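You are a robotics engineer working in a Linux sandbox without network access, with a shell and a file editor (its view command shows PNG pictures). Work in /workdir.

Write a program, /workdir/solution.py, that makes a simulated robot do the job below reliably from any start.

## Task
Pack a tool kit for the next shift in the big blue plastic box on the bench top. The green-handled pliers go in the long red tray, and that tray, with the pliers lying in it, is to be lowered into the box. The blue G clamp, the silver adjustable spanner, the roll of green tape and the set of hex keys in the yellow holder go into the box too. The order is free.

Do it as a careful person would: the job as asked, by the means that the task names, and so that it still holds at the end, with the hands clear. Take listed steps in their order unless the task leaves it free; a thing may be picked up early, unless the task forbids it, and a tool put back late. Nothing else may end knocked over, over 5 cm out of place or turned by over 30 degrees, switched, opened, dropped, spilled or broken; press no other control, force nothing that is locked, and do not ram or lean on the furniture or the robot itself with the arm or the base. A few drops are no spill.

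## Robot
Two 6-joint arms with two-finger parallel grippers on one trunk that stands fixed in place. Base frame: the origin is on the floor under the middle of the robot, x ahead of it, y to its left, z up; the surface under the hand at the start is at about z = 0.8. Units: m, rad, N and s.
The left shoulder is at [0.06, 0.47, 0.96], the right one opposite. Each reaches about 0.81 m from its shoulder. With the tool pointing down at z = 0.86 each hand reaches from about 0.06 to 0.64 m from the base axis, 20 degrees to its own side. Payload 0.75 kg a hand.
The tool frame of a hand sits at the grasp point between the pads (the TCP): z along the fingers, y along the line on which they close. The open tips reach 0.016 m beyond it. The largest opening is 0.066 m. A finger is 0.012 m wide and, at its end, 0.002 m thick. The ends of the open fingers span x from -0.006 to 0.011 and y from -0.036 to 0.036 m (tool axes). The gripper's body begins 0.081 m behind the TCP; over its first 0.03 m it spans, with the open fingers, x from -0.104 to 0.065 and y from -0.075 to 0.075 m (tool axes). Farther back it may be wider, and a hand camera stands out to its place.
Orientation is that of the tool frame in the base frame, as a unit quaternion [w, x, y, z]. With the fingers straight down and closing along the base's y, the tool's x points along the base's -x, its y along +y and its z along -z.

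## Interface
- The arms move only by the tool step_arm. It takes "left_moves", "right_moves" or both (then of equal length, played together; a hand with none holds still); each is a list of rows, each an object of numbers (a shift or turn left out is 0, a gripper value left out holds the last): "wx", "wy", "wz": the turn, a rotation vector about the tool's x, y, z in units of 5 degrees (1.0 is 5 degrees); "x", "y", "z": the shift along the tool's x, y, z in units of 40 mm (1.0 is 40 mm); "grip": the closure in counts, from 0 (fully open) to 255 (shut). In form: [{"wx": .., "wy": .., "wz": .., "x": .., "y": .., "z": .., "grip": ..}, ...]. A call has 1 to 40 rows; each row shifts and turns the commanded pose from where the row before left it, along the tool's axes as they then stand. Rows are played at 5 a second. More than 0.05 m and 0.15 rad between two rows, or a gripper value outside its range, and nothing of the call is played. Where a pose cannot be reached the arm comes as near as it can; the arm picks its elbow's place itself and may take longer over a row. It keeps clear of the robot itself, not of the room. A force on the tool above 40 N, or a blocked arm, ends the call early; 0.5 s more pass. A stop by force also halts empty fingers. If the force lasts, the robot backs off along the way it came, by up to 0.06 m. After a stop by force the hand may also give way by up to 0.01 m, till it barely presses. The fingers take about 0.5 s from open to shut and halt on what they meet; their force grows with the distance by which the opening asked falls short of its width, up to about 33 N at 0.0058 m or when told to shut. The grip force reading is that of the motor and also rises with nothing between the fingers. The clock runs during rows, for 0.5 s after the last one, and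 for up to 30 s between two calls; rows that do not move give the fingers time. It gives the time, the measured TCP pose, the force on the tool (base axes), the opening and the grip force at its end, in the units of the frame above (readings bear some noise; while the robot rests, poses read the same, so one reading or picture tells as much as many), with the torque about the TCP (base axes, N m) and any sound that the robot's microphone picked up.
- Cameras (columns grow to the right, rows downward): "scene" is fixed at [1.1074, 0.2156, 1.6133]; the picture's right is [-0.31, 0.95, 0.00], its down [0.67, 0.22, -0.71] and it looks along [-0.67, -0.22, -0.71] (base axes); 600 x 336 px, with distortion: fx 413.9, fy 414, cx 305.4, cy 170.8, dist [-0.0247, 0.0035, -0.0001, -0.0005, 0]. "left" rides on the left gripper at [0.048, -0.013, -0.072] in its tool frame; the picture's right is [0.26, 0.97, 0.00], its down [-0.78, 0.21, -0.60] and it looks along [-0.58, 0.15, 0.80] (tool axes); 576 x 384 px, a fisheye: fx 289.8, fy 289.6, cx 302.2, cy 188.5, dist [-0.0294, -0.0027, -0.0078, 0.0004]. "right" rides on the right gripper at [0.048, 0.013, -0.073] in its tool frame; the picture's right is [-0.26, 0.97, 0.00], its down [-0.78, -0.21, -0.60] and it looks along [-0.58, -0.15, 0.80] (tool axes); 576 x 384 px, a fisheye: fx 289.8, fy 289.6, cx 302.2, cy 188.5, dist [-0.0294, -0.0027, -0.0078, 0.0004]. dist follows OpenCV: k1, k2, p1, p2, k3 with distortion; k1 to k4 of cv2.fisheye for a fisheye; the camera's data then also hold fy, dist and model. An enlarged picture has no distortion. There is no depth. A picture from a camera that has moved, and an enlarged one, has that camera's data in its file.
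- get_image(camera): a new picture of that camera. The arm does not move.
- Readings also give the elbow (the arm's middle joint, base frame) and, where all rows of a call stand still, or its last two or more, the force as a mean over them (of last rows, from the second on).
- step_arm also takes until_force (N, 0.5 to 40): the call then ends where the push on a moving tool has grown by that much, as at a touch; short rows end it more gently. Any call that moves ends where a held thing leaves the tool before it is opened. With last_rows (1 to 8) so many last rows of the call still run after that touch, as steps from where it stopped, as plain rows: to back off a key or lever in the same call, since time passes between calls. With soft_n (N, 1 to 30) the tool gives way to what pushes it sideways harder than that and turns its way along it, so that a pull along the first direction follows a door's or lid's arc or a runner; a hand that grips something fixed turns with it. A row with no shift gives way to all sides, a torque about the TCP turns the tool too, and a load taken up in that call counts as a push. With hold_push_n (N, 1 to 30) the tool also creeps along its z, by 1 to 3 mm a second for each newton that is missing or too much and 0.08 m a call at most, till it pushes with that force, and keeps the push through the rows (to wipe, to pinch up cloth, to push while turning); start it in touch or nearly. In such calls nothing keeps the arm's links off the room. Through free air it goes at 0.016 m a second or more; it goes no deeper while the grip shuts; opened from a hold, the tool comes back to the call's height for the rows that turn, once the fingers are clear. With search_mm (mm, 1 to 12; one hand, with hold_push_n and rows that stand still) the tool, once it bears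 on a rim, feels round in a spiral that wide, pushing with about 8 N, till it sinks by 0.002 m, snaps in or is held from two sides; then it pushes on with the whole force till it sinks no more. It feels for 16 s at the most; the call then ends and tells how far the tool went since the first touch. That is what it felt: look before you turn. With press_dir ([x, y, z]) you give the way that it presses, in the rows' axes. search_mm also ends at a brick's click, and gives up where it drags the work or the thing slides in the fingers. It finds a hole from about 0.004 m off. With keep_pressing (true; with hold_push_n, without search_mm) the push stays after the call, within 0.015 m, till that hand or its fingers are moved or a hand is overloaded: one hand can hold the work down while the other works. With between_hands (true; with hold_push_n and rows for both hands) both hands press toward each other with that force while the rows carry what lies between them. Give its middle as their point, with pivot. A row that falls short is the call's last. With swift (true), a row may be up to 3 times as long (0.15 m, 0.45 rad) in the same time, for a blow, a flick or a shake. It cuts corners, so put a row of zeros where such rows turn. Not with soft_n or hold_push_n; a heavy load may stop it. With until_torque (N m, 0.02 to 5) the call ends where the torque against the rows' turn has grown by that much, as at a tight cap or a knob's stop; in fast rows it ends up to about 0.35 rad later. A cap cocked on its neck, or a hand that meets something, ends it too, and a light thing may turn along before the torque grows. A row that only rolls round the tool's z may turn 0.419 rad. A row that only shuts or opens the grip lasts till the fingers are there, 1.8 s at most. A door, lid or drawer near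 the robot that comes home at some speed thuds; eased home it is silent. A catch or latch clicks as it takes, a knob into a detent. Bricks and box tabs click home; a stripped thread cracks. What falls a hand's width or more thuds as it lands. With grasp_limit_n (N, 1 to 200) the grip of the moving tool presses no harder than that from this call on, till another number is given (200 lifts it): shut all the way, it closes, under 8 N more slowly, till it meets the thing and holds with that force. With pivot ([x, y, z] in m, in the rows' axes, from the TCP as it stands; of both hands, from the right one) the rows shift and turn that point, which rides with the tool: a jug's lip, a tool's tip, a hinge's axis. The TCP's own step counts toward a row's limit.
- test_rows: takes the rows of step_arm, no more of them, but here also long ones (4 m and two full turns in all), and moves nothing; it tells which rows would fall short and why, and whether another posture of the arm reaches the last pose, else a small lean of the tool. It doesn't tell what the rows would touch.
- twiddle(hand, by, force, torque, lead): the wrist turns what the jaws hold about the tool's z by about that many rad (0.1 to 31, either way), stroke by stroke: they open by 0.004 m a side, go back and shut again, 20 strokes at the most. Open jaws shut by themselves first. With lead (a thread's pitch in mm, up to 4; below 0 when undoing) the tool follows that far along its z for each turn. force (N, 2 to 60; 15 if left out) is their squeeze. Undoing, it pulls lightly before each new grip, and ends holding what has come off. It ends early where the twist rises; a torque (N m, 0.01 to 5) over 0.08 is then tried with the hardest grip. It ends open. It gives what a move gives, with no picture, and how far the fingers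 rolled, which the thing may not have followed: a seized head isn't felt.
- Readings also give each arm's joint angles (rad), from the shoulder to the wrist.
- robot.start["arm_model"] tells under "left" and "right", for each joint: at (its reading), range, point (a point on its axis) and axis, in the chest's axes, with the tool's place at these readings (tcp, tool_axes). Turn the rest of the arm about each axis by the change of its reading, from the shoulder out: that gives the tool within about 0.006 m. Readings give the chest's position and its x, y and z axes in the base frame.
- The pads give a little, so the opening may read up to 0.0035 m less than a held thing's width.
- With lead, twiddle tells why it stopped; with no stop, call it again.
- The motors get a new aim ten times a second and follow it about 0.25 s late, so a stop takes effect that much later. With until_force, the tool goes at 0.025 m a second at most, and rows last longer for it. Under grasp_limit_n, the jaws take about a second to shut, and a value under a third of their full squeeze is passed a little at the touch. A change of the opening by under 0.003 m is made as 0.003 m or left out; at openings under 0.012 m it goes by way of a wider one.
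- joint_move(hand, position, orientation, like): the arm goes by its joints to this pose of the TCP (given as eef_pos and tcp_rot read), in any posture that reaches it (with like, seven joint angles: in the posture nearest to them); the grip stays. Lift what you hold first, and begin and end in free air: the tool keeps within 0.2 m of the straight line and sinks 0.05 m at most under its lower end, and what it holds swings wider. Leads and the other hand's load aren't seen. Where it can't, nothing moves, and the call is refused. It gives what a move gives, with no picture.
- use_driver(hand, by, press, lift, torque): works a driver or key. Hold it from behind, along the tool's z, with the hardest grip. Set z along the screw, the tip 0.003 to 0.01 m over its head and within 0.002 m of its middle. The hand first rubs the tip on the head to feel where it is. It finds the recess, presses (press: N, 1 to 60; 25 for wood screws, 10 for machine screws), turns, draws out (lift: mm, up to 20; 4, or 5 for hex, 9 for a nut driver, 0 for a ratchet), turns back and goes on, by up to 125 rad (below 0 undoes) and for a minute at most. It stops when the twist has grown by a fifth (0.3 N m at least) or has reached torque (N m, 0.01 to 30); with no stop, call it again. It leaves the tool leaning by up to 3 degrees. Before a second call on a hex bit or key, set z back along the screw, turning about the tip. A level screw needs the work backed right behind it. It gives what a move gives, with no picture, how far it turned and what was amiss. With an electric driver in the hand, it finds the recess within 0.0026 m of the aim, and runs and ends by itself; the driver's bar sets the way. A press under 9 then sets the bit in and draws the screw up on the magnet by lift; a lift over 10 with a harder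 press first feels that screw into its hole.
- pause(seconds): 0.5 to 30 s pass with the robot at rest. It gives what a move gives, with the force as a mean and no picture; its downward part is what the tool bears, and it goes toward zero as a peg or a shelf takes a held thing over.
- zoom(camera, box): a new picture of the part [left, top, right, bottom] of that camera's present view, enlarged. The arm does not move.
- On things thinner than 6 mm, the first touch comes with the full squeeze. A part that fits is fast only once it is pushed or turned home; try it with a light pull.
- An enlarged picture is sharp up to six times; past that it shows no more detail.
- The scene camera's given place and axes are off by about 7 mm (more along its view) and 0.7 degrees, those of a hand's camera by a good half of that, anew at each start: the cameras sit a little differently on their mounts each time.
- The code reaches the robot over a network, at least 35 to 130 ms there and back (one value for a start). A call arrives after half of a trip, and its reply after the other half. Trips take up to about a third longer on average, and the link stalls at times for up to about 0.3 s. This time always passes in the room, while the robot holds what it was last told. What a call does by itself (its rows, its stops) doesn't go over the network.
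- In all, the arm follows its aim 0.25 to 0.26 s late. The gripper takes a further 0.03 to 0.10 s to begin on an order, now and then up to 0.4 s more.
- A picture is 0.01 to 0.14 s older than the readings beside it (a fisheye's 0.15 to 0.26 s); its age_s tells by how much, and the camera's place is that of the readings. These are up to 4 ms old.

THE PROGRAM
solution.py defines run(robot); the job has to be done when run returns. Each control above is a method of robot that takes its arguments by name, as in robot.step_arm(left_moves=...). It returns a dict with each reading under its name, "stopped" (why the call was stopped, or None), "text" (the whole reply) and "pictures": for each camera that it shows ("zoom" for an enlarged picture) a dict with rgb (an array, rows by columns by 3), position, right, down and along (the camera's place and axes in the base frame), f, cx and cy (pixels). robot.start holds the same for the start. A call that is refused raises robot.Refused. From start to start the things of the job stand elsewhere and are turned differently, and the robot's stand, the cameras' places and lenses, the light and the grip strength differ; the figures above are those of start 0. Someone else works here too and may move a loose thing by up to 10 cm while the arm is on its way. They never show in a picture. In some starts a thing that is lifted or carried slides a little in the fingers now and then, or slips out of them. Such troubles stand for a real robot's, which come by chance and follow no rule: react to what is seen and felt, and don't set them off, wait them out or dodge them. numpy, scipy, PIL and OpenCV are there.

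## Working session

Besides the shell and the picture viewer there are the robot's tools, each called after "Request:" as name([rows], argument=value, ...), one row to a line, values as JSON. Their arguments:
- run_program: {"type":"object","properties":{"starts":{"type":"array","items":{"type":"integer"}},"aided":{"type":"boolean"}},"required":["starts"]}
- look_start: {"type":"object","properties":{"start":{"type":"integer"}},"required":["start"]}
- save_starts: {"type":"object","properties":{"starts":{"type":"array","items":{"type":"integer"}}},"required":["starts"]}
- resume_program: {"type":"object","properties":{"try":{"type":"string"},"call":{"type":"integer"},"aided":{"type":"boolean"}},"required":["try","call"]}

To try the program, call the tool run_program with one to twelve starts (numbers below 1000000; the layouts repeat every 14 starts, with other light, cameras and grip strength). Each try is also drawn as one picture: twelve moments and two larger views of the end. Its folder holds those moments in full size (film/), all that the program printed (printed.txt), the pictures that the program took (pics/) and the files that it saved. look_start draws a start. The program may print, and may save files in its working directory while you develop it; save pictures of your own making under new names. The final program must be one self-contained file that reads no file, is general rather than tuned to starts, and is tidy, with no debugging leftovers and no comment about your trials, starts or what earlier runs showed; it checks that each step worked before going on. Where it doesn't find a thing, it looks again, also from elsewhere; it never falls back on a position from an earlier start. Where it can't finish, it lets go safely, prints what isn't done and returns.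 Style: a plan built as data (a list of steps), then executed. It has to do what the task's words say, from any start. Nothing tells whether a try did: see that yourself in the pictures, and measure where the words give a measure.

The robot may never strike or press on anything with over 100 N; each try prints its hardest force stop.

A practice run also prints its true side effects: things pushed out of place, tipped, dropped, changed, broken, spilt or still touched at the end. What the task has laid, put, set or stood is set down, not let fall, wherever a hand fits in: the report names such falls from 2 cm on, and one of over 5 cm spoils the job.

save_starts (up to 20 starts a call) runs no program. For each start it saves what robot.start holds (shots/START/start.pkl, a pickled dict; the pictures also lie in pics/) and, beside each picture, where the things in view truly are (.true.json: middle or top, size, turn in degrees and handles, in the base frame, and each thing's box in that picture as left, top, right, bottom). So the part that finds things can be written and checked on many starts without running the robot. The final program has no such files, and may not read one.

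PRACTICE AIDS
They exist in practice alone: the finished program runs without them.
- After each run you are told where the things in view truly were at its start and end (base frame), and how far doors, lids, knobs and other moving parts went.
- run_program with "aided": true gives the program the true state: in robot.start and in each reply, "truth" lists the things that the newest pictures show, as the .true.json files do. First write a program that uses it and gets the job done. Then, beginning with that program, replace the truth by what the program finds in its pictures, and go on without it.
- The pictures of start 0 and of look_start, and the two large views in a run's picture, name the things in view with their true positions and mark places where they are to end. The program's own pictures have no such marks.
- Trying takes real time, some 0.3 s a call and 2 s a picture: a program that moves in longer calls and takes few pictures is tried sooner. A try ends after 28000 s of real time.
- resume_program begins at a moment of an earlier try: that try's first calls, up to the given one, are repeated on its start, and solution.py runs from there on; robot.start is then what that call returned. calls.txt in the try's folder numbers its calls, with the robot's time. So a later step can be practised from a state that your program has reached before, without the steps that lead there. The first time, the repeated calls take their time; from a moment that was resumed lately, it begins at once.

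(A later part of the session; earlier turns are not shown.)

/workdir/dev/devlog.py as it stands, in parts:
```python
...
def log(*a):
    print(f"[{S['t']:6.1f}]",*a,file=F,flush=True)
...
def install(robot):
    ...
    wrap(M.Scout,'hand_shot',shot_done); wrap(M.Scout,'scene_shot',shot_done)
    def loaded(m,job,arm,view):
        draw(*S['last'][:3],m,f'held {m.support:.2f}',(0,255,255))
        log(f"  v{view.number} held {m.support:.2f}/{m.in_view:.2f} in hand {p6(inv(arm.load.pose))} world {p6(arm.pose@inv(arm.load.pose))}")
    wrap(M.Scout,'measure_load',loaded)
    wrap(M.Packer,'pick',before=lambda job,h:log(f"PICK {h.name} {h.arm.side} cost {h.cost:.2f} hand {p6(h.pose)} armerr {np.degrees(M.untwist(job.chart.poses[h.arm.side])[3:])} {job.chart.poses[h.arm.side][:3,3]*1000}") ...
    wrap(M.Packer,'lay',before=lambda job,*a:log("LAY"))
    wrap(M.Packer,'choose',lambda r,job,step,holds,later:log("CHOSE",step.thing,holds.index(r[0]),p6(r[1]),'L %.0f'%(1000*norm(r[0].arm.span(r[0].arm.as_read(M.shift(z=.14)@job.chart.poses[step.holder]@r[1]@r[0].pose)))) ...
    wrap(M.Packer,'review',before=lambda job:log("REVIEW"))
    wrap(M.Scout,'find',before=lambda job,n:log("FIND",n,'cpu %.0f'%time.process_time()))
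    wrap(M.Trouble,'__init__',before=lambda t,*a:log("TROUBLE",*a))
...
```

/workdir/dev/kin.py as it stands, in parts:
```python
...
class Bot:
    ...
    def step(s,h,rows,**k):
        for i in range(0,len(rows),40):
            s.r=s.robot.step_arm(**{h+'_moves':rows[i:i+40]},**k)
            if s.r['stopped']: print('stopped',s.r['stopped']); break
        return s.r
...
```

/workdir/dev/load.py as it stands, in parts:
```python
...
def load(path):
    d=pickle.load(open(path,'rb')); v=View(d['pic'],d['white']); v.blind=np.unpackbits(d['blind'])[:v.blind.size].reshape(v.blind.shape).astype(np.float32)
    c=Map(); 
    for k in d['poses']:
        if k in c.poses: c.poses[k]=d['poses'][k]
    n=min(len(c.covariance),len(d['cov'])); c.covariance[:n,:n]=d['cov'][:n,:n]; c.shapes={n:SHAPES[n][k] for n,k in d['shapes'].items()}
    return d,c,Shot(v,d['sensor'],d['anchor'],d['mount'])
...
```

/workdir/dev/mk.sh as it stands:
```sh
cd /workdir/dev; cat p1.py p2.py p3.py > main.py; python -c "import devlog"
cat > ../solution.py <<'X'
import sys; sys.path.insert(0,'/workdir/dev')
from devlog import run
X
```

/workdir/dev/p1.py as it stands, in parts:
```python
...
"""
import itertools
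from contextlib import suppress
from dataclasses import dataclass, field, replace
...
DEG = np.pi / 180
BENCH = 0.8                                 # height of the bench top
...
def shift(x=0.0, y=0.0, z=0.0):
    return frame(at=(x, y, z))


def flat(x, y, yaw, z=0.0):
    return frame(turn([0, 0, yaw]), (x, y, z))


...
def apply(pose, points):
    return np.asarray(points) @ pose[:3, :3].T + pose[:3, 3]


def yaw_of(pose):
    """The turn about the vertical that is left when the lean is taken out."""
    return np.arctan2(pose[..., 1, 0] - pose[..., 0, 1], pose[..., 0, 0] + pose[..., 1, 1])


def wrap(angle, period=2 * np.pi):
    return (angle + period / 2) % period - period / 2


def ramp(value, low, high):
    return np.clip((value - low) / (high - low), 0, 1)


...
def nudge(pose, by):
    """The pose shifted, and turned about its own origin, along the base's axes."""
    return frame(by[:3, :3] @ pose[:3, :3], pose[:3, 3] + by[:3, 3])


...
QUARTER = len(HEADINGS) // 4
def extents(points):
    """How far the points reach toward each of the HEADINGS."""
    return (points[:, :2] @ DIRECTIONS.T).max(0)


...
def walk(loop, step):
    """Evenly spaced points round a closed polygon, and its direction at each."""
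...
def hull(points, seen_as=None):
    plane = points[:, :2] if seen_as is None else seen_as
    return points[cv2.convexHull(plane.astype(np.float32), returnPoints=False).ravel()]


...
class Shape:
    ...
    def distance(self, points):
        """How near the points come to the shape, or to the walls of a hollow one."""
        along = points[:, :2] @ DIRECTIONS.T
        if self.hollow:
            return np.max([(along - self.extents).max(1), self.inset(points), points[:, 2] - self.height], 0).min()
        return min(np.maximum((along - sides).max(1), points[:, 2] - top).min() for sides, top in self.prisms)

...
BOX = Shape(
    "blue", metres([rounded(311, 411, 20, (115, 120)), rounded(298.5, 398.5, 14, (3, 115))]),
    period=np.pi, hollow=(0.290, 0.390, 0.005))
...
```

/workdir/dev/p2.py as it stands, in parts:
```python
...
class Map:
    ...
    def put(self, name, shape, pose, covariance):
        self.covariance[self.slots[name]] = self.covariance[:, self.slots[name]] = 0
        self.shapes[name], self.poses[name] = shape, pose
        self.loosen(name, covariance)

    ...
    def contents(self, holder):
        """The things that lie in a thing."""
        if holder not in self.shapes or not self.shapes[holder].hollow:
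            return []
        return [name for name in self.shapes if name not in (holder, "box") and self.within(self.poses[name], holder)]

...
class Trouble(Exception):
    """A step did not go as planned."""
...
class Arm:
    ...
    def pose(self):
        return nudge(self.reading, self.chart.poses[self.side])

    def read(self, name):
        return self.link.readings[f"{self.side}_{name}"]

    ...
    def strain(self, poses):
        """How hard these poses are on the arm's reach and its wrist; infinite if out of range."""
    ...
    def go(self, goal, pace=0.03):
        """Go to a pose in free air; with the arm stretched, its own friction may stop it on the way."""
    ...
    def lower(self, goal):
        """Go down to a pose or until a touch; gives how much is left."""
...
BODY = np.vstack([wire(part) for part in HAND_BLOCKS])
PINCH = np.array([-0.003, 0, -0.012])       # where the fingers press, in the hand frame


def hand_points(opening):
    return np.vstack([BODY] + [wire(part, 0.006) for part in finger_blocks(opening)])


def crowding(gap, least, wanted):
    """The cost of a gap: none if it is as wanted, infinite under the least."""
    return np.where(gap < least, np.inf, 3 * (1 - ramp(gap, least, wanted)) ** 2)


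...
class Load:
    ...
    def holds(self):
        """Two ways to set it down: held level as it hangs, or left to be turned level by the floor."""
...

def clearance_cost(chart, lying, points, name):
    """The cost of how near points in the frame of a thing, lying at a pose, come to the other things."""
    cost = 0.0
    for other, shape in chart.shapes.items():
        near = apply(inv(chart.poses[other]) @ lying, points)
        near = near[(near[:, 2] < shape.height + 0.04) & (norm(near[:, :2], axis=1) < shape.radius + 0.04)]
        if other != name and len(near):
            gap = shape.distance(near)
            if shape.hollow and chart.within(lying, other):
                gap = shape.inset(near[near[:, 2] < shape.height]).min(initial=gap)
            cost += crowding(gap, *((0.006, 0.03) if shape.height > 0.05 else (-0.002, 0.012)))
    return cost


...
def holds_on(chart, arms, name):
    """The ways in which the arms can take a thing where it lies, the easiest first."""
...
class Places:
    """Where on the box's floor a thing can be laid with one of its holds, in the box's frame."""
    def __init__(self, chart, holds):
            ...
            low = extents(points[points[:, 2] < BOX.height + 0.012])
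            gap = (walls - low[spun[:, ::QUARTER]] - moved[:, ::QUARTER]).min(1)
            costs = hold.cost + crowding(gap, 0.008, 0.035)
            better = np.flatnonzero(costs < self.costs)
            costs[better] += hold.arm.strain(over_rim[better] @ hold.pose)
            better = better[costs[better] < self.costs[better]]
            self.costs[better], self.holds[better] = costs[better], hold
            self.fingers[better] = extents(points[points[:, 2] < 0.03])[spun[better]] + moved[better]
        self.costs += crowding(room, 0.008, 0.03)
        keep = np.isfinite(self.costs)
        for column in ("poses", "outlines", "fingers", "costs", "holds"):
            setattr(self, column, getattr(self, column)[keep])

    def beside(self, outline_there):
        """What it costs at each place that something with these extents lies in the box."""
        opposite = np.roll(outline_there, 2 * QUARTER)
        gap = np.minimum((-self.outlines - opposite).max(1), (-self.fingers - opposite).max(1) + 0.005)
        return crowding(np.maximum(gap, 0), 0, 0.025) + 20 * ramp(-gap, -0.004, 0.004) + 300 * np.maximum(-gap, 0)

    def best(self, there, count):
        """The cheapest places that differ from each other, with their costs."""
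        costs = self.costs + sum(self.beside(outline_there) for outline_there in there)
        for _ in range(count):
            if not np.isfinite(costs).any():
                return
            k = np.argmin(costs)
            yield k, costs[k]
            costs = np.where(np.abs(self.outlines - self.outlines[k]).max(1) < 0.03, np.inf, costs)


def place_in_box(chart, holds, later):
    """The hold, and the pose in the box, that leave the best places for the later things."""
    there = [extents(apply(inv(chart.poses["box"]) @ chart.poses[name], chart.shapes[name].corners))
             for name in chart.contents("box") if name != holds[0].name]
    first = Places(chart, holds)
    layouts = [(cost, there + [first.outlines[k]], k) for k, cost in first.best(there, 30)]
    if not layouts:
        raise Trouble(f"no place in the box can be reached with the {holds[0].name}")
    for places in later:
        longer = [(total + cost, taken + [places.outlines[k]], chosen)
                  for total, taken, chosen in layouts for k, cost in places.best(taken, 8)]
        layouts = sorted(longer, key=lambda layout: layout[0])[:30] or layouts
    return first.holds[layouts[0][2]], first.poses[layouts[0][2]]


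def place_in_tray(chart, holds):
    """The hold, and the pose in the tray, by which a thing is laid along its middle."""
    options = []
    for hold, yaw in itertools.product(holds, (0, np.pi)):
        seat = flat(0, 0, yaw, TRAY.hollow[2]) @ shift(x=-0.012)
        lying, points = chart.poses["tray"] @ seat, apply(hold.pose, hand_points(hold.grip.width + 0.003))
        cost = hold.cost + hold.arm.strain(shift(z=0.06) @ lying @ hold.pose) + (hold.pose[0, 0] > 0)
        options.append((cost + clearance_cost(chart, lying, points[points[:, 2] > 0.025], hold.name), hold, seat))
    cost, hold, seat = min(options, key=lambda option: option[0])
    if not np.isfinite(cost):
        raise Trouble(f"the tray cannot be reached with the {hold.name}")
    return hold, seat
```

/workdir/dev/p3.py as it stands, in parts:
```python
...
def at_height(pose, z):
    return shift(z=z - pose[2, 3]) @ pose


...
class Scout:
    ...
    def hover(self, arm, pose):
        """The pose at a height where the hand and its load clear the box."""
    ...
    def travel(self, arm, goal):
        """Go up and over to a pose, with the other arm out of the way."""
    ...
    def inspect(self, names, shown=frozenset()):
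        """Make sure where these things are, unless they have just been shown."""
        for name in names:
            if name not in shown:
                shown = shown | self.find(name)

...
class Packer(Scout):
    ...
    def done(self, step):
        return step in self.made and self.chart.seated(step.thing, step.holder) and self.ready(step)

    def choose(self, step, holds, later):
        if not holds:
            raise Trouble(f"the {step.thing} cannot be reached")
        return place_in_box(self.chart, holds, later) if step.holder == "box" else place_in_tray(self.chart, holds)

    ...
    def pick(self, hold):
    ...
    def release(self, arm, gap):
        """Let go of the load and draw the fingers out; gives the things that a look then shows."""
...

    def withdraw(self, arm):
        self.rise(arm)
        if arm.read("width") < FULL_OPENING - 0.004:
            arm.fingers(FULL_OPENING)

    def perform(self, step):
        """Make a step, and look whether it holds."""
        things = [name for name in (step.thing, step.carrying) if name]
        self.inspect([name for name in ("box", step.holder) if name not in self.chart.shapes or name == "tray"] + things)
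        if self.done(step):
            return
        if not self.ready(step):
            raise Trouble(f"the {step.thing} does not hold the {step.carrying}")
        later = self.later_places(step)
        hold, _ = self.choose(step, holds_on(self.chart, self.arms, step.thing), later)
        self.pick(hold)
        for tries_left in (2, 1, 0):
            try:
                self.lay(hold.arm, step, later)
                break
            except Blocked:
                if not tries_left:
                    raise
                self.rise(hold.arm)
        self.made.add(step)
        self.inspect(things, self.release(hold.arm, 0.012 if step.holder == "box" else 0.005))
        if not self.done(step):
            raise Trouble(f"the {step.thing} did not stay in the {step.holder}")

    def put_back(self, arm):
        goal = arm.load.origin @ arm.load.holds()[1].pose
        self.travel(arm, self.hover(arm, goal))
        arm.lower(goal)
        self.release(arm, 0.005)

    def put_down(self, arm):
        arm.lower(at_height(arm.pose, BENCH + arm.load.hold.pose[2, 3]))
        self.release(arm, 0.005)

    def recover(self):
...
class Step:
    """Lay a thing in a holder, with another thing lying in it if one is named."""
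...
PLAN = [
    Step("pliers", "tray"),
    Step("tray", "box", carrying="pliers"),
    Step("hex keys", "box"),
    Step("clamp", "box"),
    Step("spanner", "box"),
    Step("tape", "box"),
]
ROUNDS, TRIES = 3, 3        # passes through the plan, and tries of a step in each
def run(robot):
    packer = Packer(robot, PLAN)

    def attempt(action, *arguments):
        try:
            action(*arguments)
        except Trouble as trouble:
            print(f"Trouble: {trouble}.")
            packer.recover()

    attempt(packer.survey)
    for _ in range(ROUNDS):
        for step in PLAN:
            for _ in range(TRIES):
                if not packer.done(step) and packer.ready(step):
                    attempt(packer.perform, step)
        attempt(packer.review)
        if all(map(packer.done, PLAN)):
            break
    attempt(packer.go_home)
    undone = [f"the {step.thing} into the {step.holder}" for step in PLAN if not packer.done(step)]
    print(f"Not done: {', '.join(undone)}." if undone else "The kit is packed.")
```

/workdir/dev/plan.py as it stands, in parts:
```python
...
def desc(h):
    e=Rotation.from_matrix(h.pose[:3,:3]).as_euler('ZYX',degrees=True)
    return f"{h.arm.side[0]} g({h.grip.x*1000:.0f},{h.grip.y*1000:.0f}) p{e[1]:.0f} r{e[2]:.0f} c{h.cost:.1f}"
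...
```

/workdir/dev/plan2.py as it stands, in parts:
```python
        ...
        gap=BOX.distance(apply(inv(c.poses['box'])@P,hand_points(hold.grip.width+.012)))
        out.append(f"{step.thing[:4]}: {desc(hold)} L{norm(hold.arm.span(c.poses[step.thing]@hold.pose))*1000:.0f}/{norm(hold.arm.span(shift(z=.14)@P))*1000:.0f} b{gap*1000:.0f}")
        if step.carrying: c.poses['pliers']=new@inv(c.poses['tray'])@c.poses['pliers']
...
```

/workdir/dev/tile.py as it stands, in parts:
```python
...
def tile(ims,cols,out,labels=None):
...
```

View /workdir/dev/t.png

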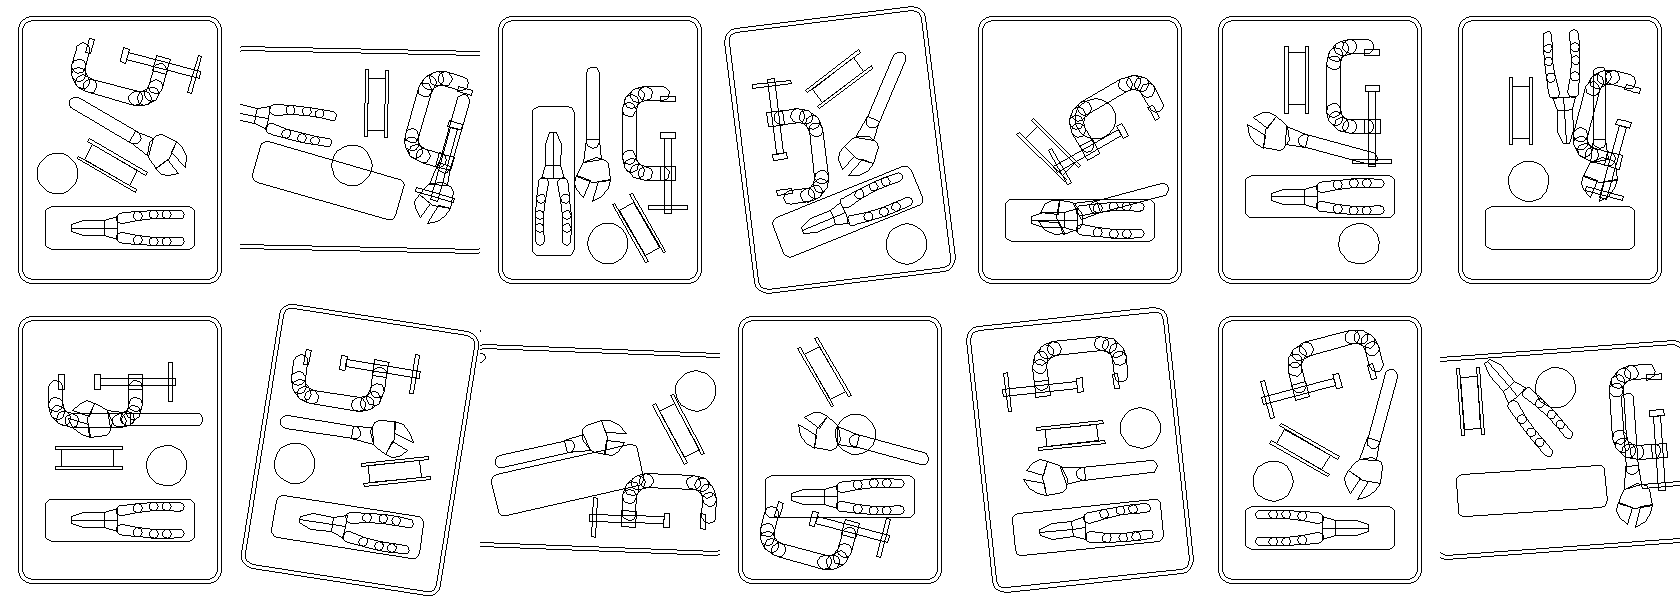

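```bash
cd /workdir/dev; python - <<'X'
def sub(path,a,b,n=1):
    s=open(path).read(); assert s.count(a)>=1,(path,a); s=s.replace(a,b) if n==0 else s.replace(a,b,n); open(path,'w').write(s)
s=open('p2.py').read()
a=s.index('        self.costs += crowding(room'); b=s.index('def place_in_tray(')
s=s[:a]+'''        self.costs += crowding(room, 0.008, 0.03)
        keep = np.isfinite(self.costs)
        for column in ("poses", "outlines", "fingers", "costs", "holds"):
            setattr(self, column, getattr(self, column)[keep])

    def beside(self, outline_there):
        """What it costs at each place that something with these extents lies in the box."""
        opposite = np.roll(outline_there, 2 * QUARTER)
        gap = np.minimum((-self.outlines - opposite).max(1), (-self.fingers - opposite).max(1) + 0.005)
        return 3 * ramp(-gap, -0.022, 0) ** 2 + 20 * ramp(-gap, -0.005, 0.003) + 300 * np.maximum(-gap, 0)


def arrange(places, there):
    """A place for each thing, such that they cost least together; by taking some out and laying them anew."""
    alone = [options.costs + sum(map(options.beside, there)) for options in places]

    @functools.lru_cache(200)
    def pair(thing, other, place):
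        return places[thing].beside(places[other].outlines[place])

    def costs(thing, layout):
        return alone[thing] + sum(pair(thing, *laid) for laid in layout.items())

    random, found = np.random.default_rng(0), []
    total, layout = np.inf, {}
    for heat in np.tile(np.geomspace(2, 0.05, 60), 3 * len(places) - 2):
        trial = {thing: place for thing, place in layout.items() if random.random() < 0.55}
        for thing in random.permutation([thing for thing in range(len(places)) if thing not in trial]).tolist():
            trial[thing] = np.argmin(costs(thing, trial) - heat * random.gumbel(size=len(alone[thing])))
        cost = sum(costs(thing, {other: trial[other] for other in range(thing)})[trial[thing]] for thing in trial)
        if cost < total + 20 * heat:
            total, layout = cost, trial
            found.append((total, layout))
    return min(found, key=lambda item: item[0])


def place_in_box(chart, holds, later):
    """The hold, and the pose in the box, that leave the best places for the later things."""
    there = [extents(apply(inv(chart.poses["box"]) @ chart.poses[name], chart.shapes[name].corners))
             for name in chart.contents("box") if name != holds[0].name]
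    first = Places(chart, holds)
    if not len(first.costs):
        raise Trouble(f"no place in the box can be reached with the {holds[0].name}")
    total, layout = arrange([first] + [places for places in later if len(places.costs)], there)
    first.total = total; place_in_box.total = total
    return first.holds[layout[0]], first.poses[layout[0]]


'''+s[b:]
s+='''

def room_beside(chart, name, pose):
    """How far from the box the hand has to work on a thing that lies at this pose."""
    spot = [(grip.x, grip.y, 0) for grip in chart.shapes[name].grips] + [(0, 0, 0)]
    return BOX.distance(apply(inv(chart.poses["box"]) @ pose, spot[:1]))


def place_aside(chart, holds):
    """A hold, and a free pose on the bench close by, where the box is not in the hand's way."""
    name, shape = holds[0].name, holds[0].shape
    rim, _ = walk(hull(shape.corners) * [1, 1, 0], 0.008)
    steps, options = np.arange(-0.12, 0.121, 0.012), []
    for x, y, yaw in itertools.product(steps, steps, np.arange(-2, 3) * 15 * DEG):
        lying = nudge(chart.poses[name], flat(x, y, yaw))
        cost = crowding(room_beside(chart, name, lying), ROOM + 0.005, ROOM + 0.025) + norm([x, y, 0.1 * yaw]) / 0.03
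        if np.isfinite(cost):
            options.append((cost + 2 * clearance_cost(chart, lying, rim, name, 0.008), lying))
    options = [(cost + hold.cost + hold.arm.strain(shift(z=0.03) @ lying @ hold.pose)
                + clearance_cost(chart, lying, apply(hold.pose, hand_points(hold.grip.opening)), name), hold, lying)
               for cost, lying in sorted(options, key=lambda option: option[0])[:15] for hold in holds[:15]]
    cost, hold, lying = min(options, key=lambda option: option[0], default=(np.inf, None, None))
    if not np.isfinite(cost):
        raise Trouble(f"there is no free place near the {name}")
    return hold, lying
'''
s=s.replace('def clearance_cost(chart, lying, points, name):','def clearance_cost(chart, lying, points, name, margin=0.0):')
s=s.replace('cost += crowding(gap, *((0.006, 0.03)','cost += crowding(gap - margin, *((0.006, 0.03)')
s=s.replace('''PINCH = np.array([-0.003, 0, -0.012])       # where the fingers press, in the hand frame
''','''PINCH = np.array([-0.003, 0, -0.012])       # where the fingers press, in the hand frame
ROOM = 0.09                                 # from the box, for an upright hand to work beside it
''')
open('p2.py','w').write(s)
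sub('p1.py','import itertools\n','import functools\nimport itertools\n')
sub('p3.py','''    Step("hex keys", "box"),
    Step("clamp", "box"),
    Step("spanner", "box"),
''','''    Step("clamp", "box"),
    Step("spanner", "box"),
    Step("hex keys", "box"),
''')
sub('plan2.py','''    for step in PLAN:
        try:
''','''    for step in PLAN:
        try:
            for n in ([step.holder] if step.holder=='tray' else ['clamp'] if step.thing=='tray' and ASIDE else []):
                if room_beside(c,n,c.poses[n])<ROOM:
                    h,P=place_aside(c,holds_on(c,job.arms,n)); out.append(f'ASIDE {n} {desc(h)} {((P-c.poses[n])[:2,3]*1000).round()} {np.degrees(wrap(yaw_of(P)-yaw_of(c.poses[n]))):.0f}'); c.poses[n]=P
''')
sub('plan2.py','''b{gap*1000:.0f}")''','''b{gap*1000:.0f}"+(f" T{place_in_box.total:.0f}" if step.holder=='box' else ''))''')
sub('plan2.py','ims=[]','ims=[]; import os; ASIDE=os.environ.get("ASIDE")')
X
sh mk.sh; python plan2.py
```

```text
0 plie: l g(29,0) p0 r0 c0.0 L312/569 b27 | tray: l g(20,-31) p-18 r-8 c3.4 L444/556 b19 T15 | clam: r g(14,39) p-18 r8 c1.2 L343/574 b20 T10 | span: r g(18,1) p0 r0 c0.0 L394/539 b49 T5 | hex : l g(0,0) p-32 r-16 c1.8 L497/568 b27 T5 | tape: r g(21,-12) p-32 r0 c0.5 L508/554 b34 T1 True 19s
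1 ASIDE tray l g(10,31) p0 r0 c0.2 [96. 36.] 30 | plie: l g(29,0) p0 r0 c0.0 L241/482 b25 | tray: l g(-20,31) p10 r0 c2.1 L454/531 b24 T43 | clam: r g(-36,6) p-38 r0 c5.8 L365/574 b19 T36 | span: r g(18,1) p-32 r-8 c3.1 L344/569 b9 T49 | hex : l g(0,0) p-18 r-30 c4.3 L564/569 b13 T17 | tape: r g(-21,-12) p-38 r-0 c5.6 L584/542 b23 T9 True 11s
2 plie: l g(29,0) p0 r0 c0.0 L320/487 b82 | tray: l g(20,31) p32 r-8 c3.9 L528/569 b17 T27 | clam: r g(14,39) p-10 r0 c2.6 L502/562 b27 T21 | span: r g(18,1) p32 r0 c0.6 L464/561 b11 T12 | hex : l g(0,0) p-38 r8 c1.9 L544/578 b30 T6 | tape: r g(12,-21) p-32 r0 c0.5 L463/547 b37 T2 True 18s
3 plie: l g(29,0) p0 r0 c0.0 L400/448 b23 | tray: l g(20,-31) p25 r0 c2.9 L471/570 b17 T24 | clam: r g(14,39) p-10 r0 c0.1 L412/551 b39 T14 | span: r g(18,1) p32 r0 c1.0 L555/563 b11 T13 | hex : l g(0,0) p-38 r-8 c1.5 L535/569 b45 T9 | tape: r g(21,12) p-32 r0 c1.0 L561/553 b29 T4 True 11s
4 plie: l g(29,0) p0 r0 c0.0 L347/463 b25 | tray: l g(-30,31) p10 r-8 c3.8 L419/567 b12 T90 | clam: r g(-36,6) p-38 r8 c6.6 L317/580 b23 T72 | span: r g(18,1) p38 r0 c1.4 L489/587 b9 T61 | hex : l g(0,0) p-10 r-30 c2.4 L556/561 b17 T18 | tape: r g(12,-21) p-32 r8 c7.0 L586/554 b12 T12 True 6s
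5 plie: l g(29,0) p0 r0 c0.0 L386/410 b17 | tray: l g(-20,31) p25 r0 c2.9 L432/567 b17 T26 | clam: r g(-36,6) p-32 r0 c5.5 L284/566 b25 T17 | span: r g(18,1) p-25 r0 c0.5 L259/561 b14 T12 | hex : l g(0,0) p0 r-8 c0.6 L538/525 b21 T7 | tape: r g(12,21) p-32 r0 c0.5 L524/569 b14 T5 True 12s
6 ASIDE tray l g(0,31) p-10 r0 c0.1 [-0. 36.] 0 | plie: l g(29,0) p0 r0 c0.2 L411/456 b34 | tray: l g(-40,-31) p-32 r0 c5.1 L306/572 b17 T30 | clam: r g(14,39) p-38 r24 c4.5 L296/574 b17 T20 | span: r g(18,1) p-10 r0 c0.1 L354/557 b8 T14 | hex : l g(0,0) p-10 r30 c2.4 L547/571 b26 T9 | tape: r g(21,-12) p-32 r0 c0.5 L518/556 b26 T3 True 13s
7 plie: l g(29,0) p0 r0 c0.8 L316/389 b48 | tray: l g(-20,-31) p-25 r0 c2.6 L271/575 b30 T19 | clam: r g(14,39) p-10 r24 c2.1 L286/576 b17 T14 | span: r g(18,1) p-25 r0 c0.4 L447/569 b25 T7 | hex : l g(0,0) p-32 r0 c0.8 L461/566 b32 T5 | tape: r g(24,0) p-32 r0 c0.5 L535/565 b26 T2 True 13s
8 plie: l g(29,0) p0 r0 c0.0 L322/445 b72 | tray: l g(-20,31) p-18 r0 c2.0 L415/528 b19 T25 | clam: r g(-36,6) p-32 r16 c6.5 L533/569 b27 T19 | span: r g(18,1) p-25 r0 c0.4 L380/563 b27 T11 | hex : l g(0,0) p-32 r0 c0.6 L501/558 b36 T8 | tape: r g(21,12) p-38 r0 c1.6 L571/554 b48 T4 True 12s
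9 ASIDE tray l g(0,-31) p10 r0 c0.2 [-60.  48.] -30 | plie: l g(29,0) p0 r0 c0.0 L253/426 b38 | tray: l g(20,31) p-18 r0 c1.8 L306/437 b31 T15 | clam: r g(14,39) p0 r0 c0.0 L338/540 b25 T11 | span: r g(18,1) p-10 r0 c0.1 L233/564 b25 T7 | hex : l g(0,0) p-18 r0 c0.2 L414/532 b28 T6 | tape: r g(0,24) p-25 r8 c4.9 L567/552 b25 T5 True 12s
10 ASIDE tray l g(0,-31) p0 r0 c0.0 [-0. 24.] 0 | plie: l g(29,0) p0 r0 c0.0 L294/441 b36 | tray: l g(30,-31) p32 r-8 c5.1 L467/554 b17 T63 | clam: r g(-36,6) p-25 r-16 c6.5 L326/590 b14 T44 | span: r g(18,1) p-32 r0 c1.5 L274/574 b9 T30 | hex : l g(0,0) p-38 r-30 c3.1 L531/584 b38 T21 | tape: r g(-12,21) p-32 r8 c2.7 L566/564 b20 T11 True 10s
11 plie: l g(29,0) p0 r0 c0.6 L332/452 b85 | tray: l g(20,-31) p-25 r0 c2.2 L329/568 b19 T18 | clam: r g(-36,6) p-25 r8 c5.8 L333/566 b28 T14 | span: r g(18,1) p-18 r0 c0.2 L319/547 b35 T6 | hex : l g(0,0) p-32 r16 c2.1 L558/557 b24 T6 | tape: r g(12,-21) p-32 r0 c0.9 L560/516 b40 T2 True 11s
12 plie: l g(29,0) p0 r0 c0.0 L467/497 b52 | tray: l g(-20,-31) p25 r0 c1.8 L512/570 b17 T16 | clam: r g(14,39) p-32 r0 c1.5 L317/569 b37 T11 | span: r g(18,1) p0 r0 c0.0 L375/552 b36 T9 | hex : l g(0,0) p0 r-16 c1.3 L542/575 b22 T8 | tape: r g(12,21) p-32 r0 c0.5 L508/545 b54 T5 True 18s
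13 ASIDE tray l g(0,31) p-10 r0 c0.9 [-72.  48.] -30 | plie: l g(29,0) p0 r0 c0.0 L445/449 b39 | tray: l g(-20,-31) p-18 r0 c1.6 L334/533 b19 T38 | clam: r g(14,39) p18 r24 c2.2 L491/577 b22 T32 | span: r g(18,1) p-18 r0 c0.2 L267/555 b14 T17 | hex : l g(0,0) p-38 r-16 c2.2 L551/566 b10 T13 | tape: r g(-0,-24) p-44 r0 c4.8 L575/540 b33 T6 True 10s
```

View /workdir/dev/t.png

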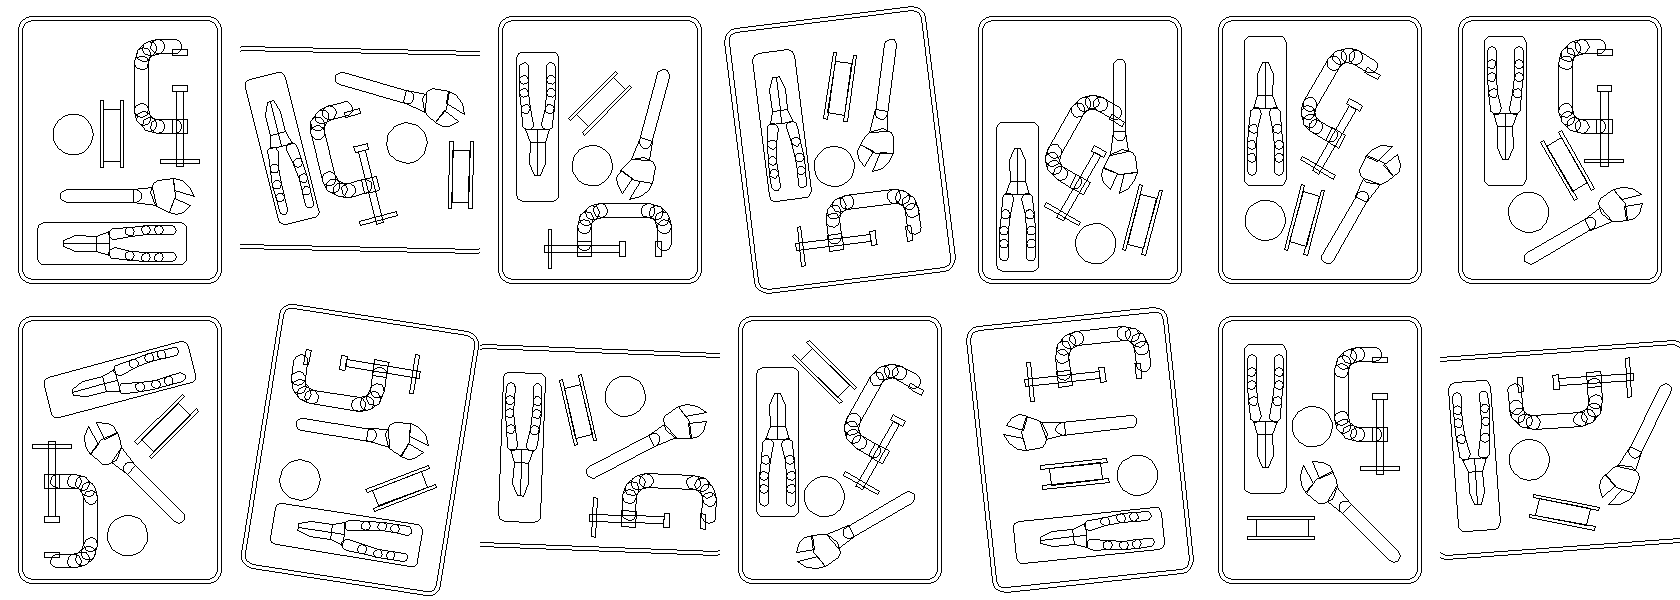

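```bash
cd /workdir/dev; python - <<'X'
def sub(path,a,b,n=1):
    s=open(path).read(); assert s.count(a)>=1,(path,a); s=s.replace(a,b) if n==0 else s.replace(a,b,n); open(path,'w').write(s)
sub('p3.py','''    def perform(self, step):
        """Make a step, and look whether it holds."""
        things = [name for name in (step.thing, step.carrying) if name]
        self.inspect([name for name in ("box", step.holder) if name not in self.chart.shapes or name == "tray"] + things)
        if self.done(step):
            return
''','''    def set_aside(self, name):
        """Move a thing a little way off the box, so that the hand has room there."""
        hold, lying = place_aside(self.chart, self.holds(name))
        self.pick(hold)
        self.put(hold.arm, lying, shift(z=0.04) @ lying @ hold.pose)

    def perform(self, step):
        """Make a step, and look whether it holds."""
        chart, things = self.chart, [name for name in (step.thing, step.carrying) if name]
        self.inspect(["box", step.holder] + things, {"box"} & chart.shapes.keys())
        if self.done(step):
            return
        if step.holder == "tray" and room_beside(chart, "tray", chart.poses["tray"]) < ROOM:
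            self.set_aside("tray")
            self.inspect([step.holder] + things)
''')
sub('p3.py','''        hold, _ = self.choose(step, holds_on(self.chart, self.arms, step.thing), later)
''','''        hold, _ = self.choose(step, self.holds(step.thing), later)
''')
sub('p3.py','''    def choose(self, step, holds, later):
        if not holds:
            raise Trouble(f"the {step.thing} cannot be reached")
''','''    def holds(self, name):
        holds = holds_on(self.chart, self.arms, name)
        if not holds:
            raise Trouble(f"the {name} cannot be reached")
        return holds

    def choose(self, step, holds, later):
''')
sub('p3.py','''    def put_back(self, arm):
        goal = arm.load.origin @ arm.load.holds()[1].pose
        self.travel(arm, self.hover(arm, goal))
        arm.lower(goal)
        self.release(arm, 0.005)
''','''    def put_back(self, arm):
        self.travel(arm, self.hover(arm, arm.load.origin @ arm.load.hold.pose))
        self.put(arm, arm.load.origin)
''')
sub('p3.py','''        self.put(hold.arm, lying, shift(z=0.04) @ lying @ hold.pose)
''','''        hold.arm.go(shift(z=0.04) @ lying @ hold.pose, pace=0.01)
        self.put(hold.arm, lying)
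''')
sub('p3.py','''    def put_down(self, arm):
        arm.lower(at_height(arm.pose, BENCH + arm.load.hold.pose[2, 3]))
        self.release(arm, 0.005)
''','''    def put_down(self, arm):
        self.put(arm, at_height(arm.pose @ inv(arm.load.holds()[1].pose), BENCH))
''')
sub('p3.py','''    def withdraw(self, arm):
''','''    def put(self, arm, lying):
        """Lower the load to a pose below it and leave it there."""
        arm.lower(lying @ arm.load.holds()[1].pose)
        self.release(arm, 0.005)

    def withdraw(self, arm):
''')
sub('p2.py',"    first.total = total; place_in_box.total = total\n","    place_in_box.total = total\n")
sub('devlog.py',"    wrap(M.Packer,'review'","    wrap(M.Packer,'set_aside',before=lambda job,n:log('ASIDE',n))\n    wrap(M.Packer,'review'")
X
sh mk.sh; cat > sm.sh <<'X'
for r in "$@"; do echo "== $r"; grep "PICK\|CHOSE\|held\|TROUBLE\|STOP\|FIND\|REVIEW\|ASIDE\|END\|TEXT\|Error\|grip 255" /workdir/runs/$r/log.txt | sed 's/armerr.*//; s/stopped in //; s/the force on the tool //' | cut -c1-150; done
X
cat > tr.sh <<'X'
for r in "$@"; do echo "== $r"; grep "TROUBLE\|STOP\|ASIDE\|END\|Error" /workdir/runs/$r/log.txt | grep -v "guard" | sed 's/armerr.*//; s/stopped in //; s/the force on the tool //' | cut -c1-170; done
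X
```

```text
(no output)
```

Request:
run_program(starts=[0,1], aided=true)

```text
start 0: the program ran to its end; ended at 362 s after 196 calls; force stops 4, the hardest at 40 N; side effects: adjustable spanner is still touched; picture: runs/009_start0/film.png
truly, at the start (base frame, m): pliers middle [0.38, 0.388, 0.808], turned 123.0 degrees; pin tray middle [0.538, 0.212, 0.812], turned -174.0 degrees; parts tote middle [0.44, -0.05, 0.86], turned -90.0 degrees; g clamp middle [0.415, -0.331, 0.813], turned 5.0 degrees; adjustable spanner middle [0.464, -0.45, 0.808], turned -170.0 degrees; insulating tape middle [0.66, -0.322, 0.809], turned 139.0 degrees; hex key set middle [0.601, 0.332, 0.814], turned -39.0 degrees
truly, at the end (base frame, m): pliers middle [0.312, -0.061, 0.816], turned 89.0 degrees; pin tray middle [0.305, -0.049, 0.816], turned 89.0 degrees; parts tote middle [0.44, -0.05, 0.86], turned -90.0 degrees; g clamp middle [0.528, -0.137, 0.817], turned -1.0 degrees; adjustable spanner middle [0.454, -0.452, 0.824], turned -168.0 degrees; insulating tape middle [0.66, -0.322, 0.809], turned 139.0 degrees; hex key set middle [0.601, 0.332, 0.814], turned -39.0 degrees
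Trouble: the right arm was stopped: stopped in row 3 (right hand): the force on the tool passed its limit at 40 N (the readings are from after the stop); the commanded pose is now the measured one.
Traceback (most recent call last):
  File "/workdir/dev/devlog.py", line 102, in run
    try: M.run(robot)
         ~~~~~^^^^^^^
  File "/workdir/dev/main.py", line 1539, in run
    attempt(packer.perform, step)
    ~~~~~~~^^^^^^^^^^^^^^^^^^^^^^
  File "/workdir/dev/main.py", line 1529, in attempt
    action(*arguments)
    ~~~~~~^^^^^^^^^^^^
  File "/workdir/dev/main.py", line 1468, in perform
    self.lay(hold.arm, step, later)
    ~~~~~~~~^^^^^^^^^^^^^^^^^^^^^^^
  File "/workdir/dev/devlog.py", line 19, in g
    r=f(*a,**k)
  File "/workdir/dev/main.py", line 1399, in lay
    hold, seat = self.choose(step, holds, later)
                 ~~~~~~~~~~~^^^^^^^^^^^^^^^^^^^^
  File "/workdir/dev/devlog.py", line 19, in g
    r=f(*a,**k)
  File "/workdir/dev/main.py", line 1345, in choose
    return place_in_box(self.chart, holds, later) if step.holder == "box" else place_in_tray(self.chart, holds)
           ~~~~~~~~~~~~^^^^^^^^^^^^^^^^^^^^^^^^^^
  File "/workdir/dev/main.py", line 1085, in place_in_box
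    first = Places(chart, holds)
  File "/workdir/dev/main.py", line 1044, in __init__
    self.fingers[better] = extents(points[points[:, 2] < 0.03])[spun[better]] + moved[better]
                           ~~~~~~~^^^^^^^^^^^^^^^^^^^^^^^^^^^^^
  File "/workdir/dev/main.py", line 92, in extents
    return (points[:, :2] @ DIRECTIONS.T).max(0)
           ~~~~~~~~~~~~~~~~~~~~~~~~~~~~~~~~~~^^^
ValueError: zero-size array to reduction operation maximum which has no identity

start 1: the program ran to its end; ended at 1443 s after 875 calls; force stops 9, the hardest at 59 N; side effects: pliers tipped; pin tray was dropped, not set down; pliers was dropped, not set down; pin tray was let fall 15 cm into its place; picture: runs/009_start1/film.png
truly, at the start (base frame, m): pliers middle [0.316, 0.437, 0.808], turned 178.0 degrees; pin tray middle [0.404, 0.348, 0.812], turned -8.0 degrees; parts tote middle [0.442, 0.067, 0.86], turned -1.0 degrees; g clamp middle [0.447, -0.216, 0.813], turned -6.0 degrees; adjustable spanner middle [0.461, -0.373, 0.808], turned 157.0 degrees; insulating tape middle [0.702, -0.161, 0.809], turned 83.0 degrees; hex key set middle [0.675, 0.278, 0.814], turned 3.0 degrees
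truly, at the end (base frame, m): pliers middle [0.29, 0.258, 0.918], turned 23.0 degrees; pin tray middle [0.554, 0.394, 0.812], turned 14.0 degrees; parts tote middle [0.442, 0.067, 0.86], turned -1.0 degrees; g clamp middle [0.51, -0.014, 0.817], turned -91.0 degrees; adjustable spanner middle [0.454, -0.408, 0.808], turned 171.0 degrees; insulating tape middle [0.406, 0.094, 0.813], turned 133.0 degrees; hex key set middle [0.678, 0.251, 0.814], turned 4.0 degrees
truly, parts that move: emergency stop slides from 0 (shut) to 8 (open) mm: -0 at the start, -0 to -0 on the way, -0 at the end; line start button slides from 0 (shut) to 6 (open) mm: -0 at the start, -0 to -0 on the way, -0 at the end; direction switch turns from 0 (shut) to 90 (open) degrees: 0 at the start, 0 to 0 on the way, 0 at the end; line stop button slides from 0 (shut) to 6 (open) mm: -0 at the start, -0 to -0 on the way, -0 at the end
Trouble: the pliers slipped out of the fingers.
Trouble: the tray is no longer where it was.
Trouble: the tray is no longer where it was.
Trouble: the right arm was stopped: stopped in row 3 (right hand): the force on the tool passed its limit at 40 N (the readings are from after the stop); the commanded pose is now the measured one.
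Trouble: the fingers missed the spanner.
Trouble: the fingers missed the spanner.
Trouble: something is in the way of the hex keys.
Trouble: something is in the way of the hex keys.
Trouble: something is in the way of the hex keys.
Trouble: the fingers came down on the tape.
Trouble: something is in the way of the tape.
Trouble: the tray is no longer where it was.
Trouble: the tray is no longer where it was.
Trouble: the tray is no longer where it was.
Trouble: the right arm was stopped: stopped in row 3 (right hand): the force on the tool passed its limit at 40 N (the readings are from after the stop); the commanded pose is now the measured one.
Trouble: the right arm was stopped: stopped in row 3 (right hand): the force on the tool passed its limit at 40 N (the readings are from after the stop); the commanded pose is now the measured one.
Trouble: the fingers missed the spanner.
Trouble: something is in the way of the hex keys.
Trouble: something is in the way of the hex keys.
Trouble: something is in the way of the hex keys.
Trouble: the tray is no longer where it was.
Trouble: something is in the way into the tray.
Trouble: the pliers cannot be found.
Trouble: the right arm was stopped: stopped in row 2 (right hand): the force on the tool passed its limit at 41 N (the readings are from after the stop); the commanded pose is now the measured one.
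Trouble: the fingers missed the spanner.
Trouble: the fingers missed the spanner.
Trouble: the fingers missed the hex keys.
Trouble: the hex keys cannot be reached.
Trouble: the hex keys cannot be reached.
Not done: the pliers into the tray, the tray into the box, the spanner into the box, the hex keys into the box.
```

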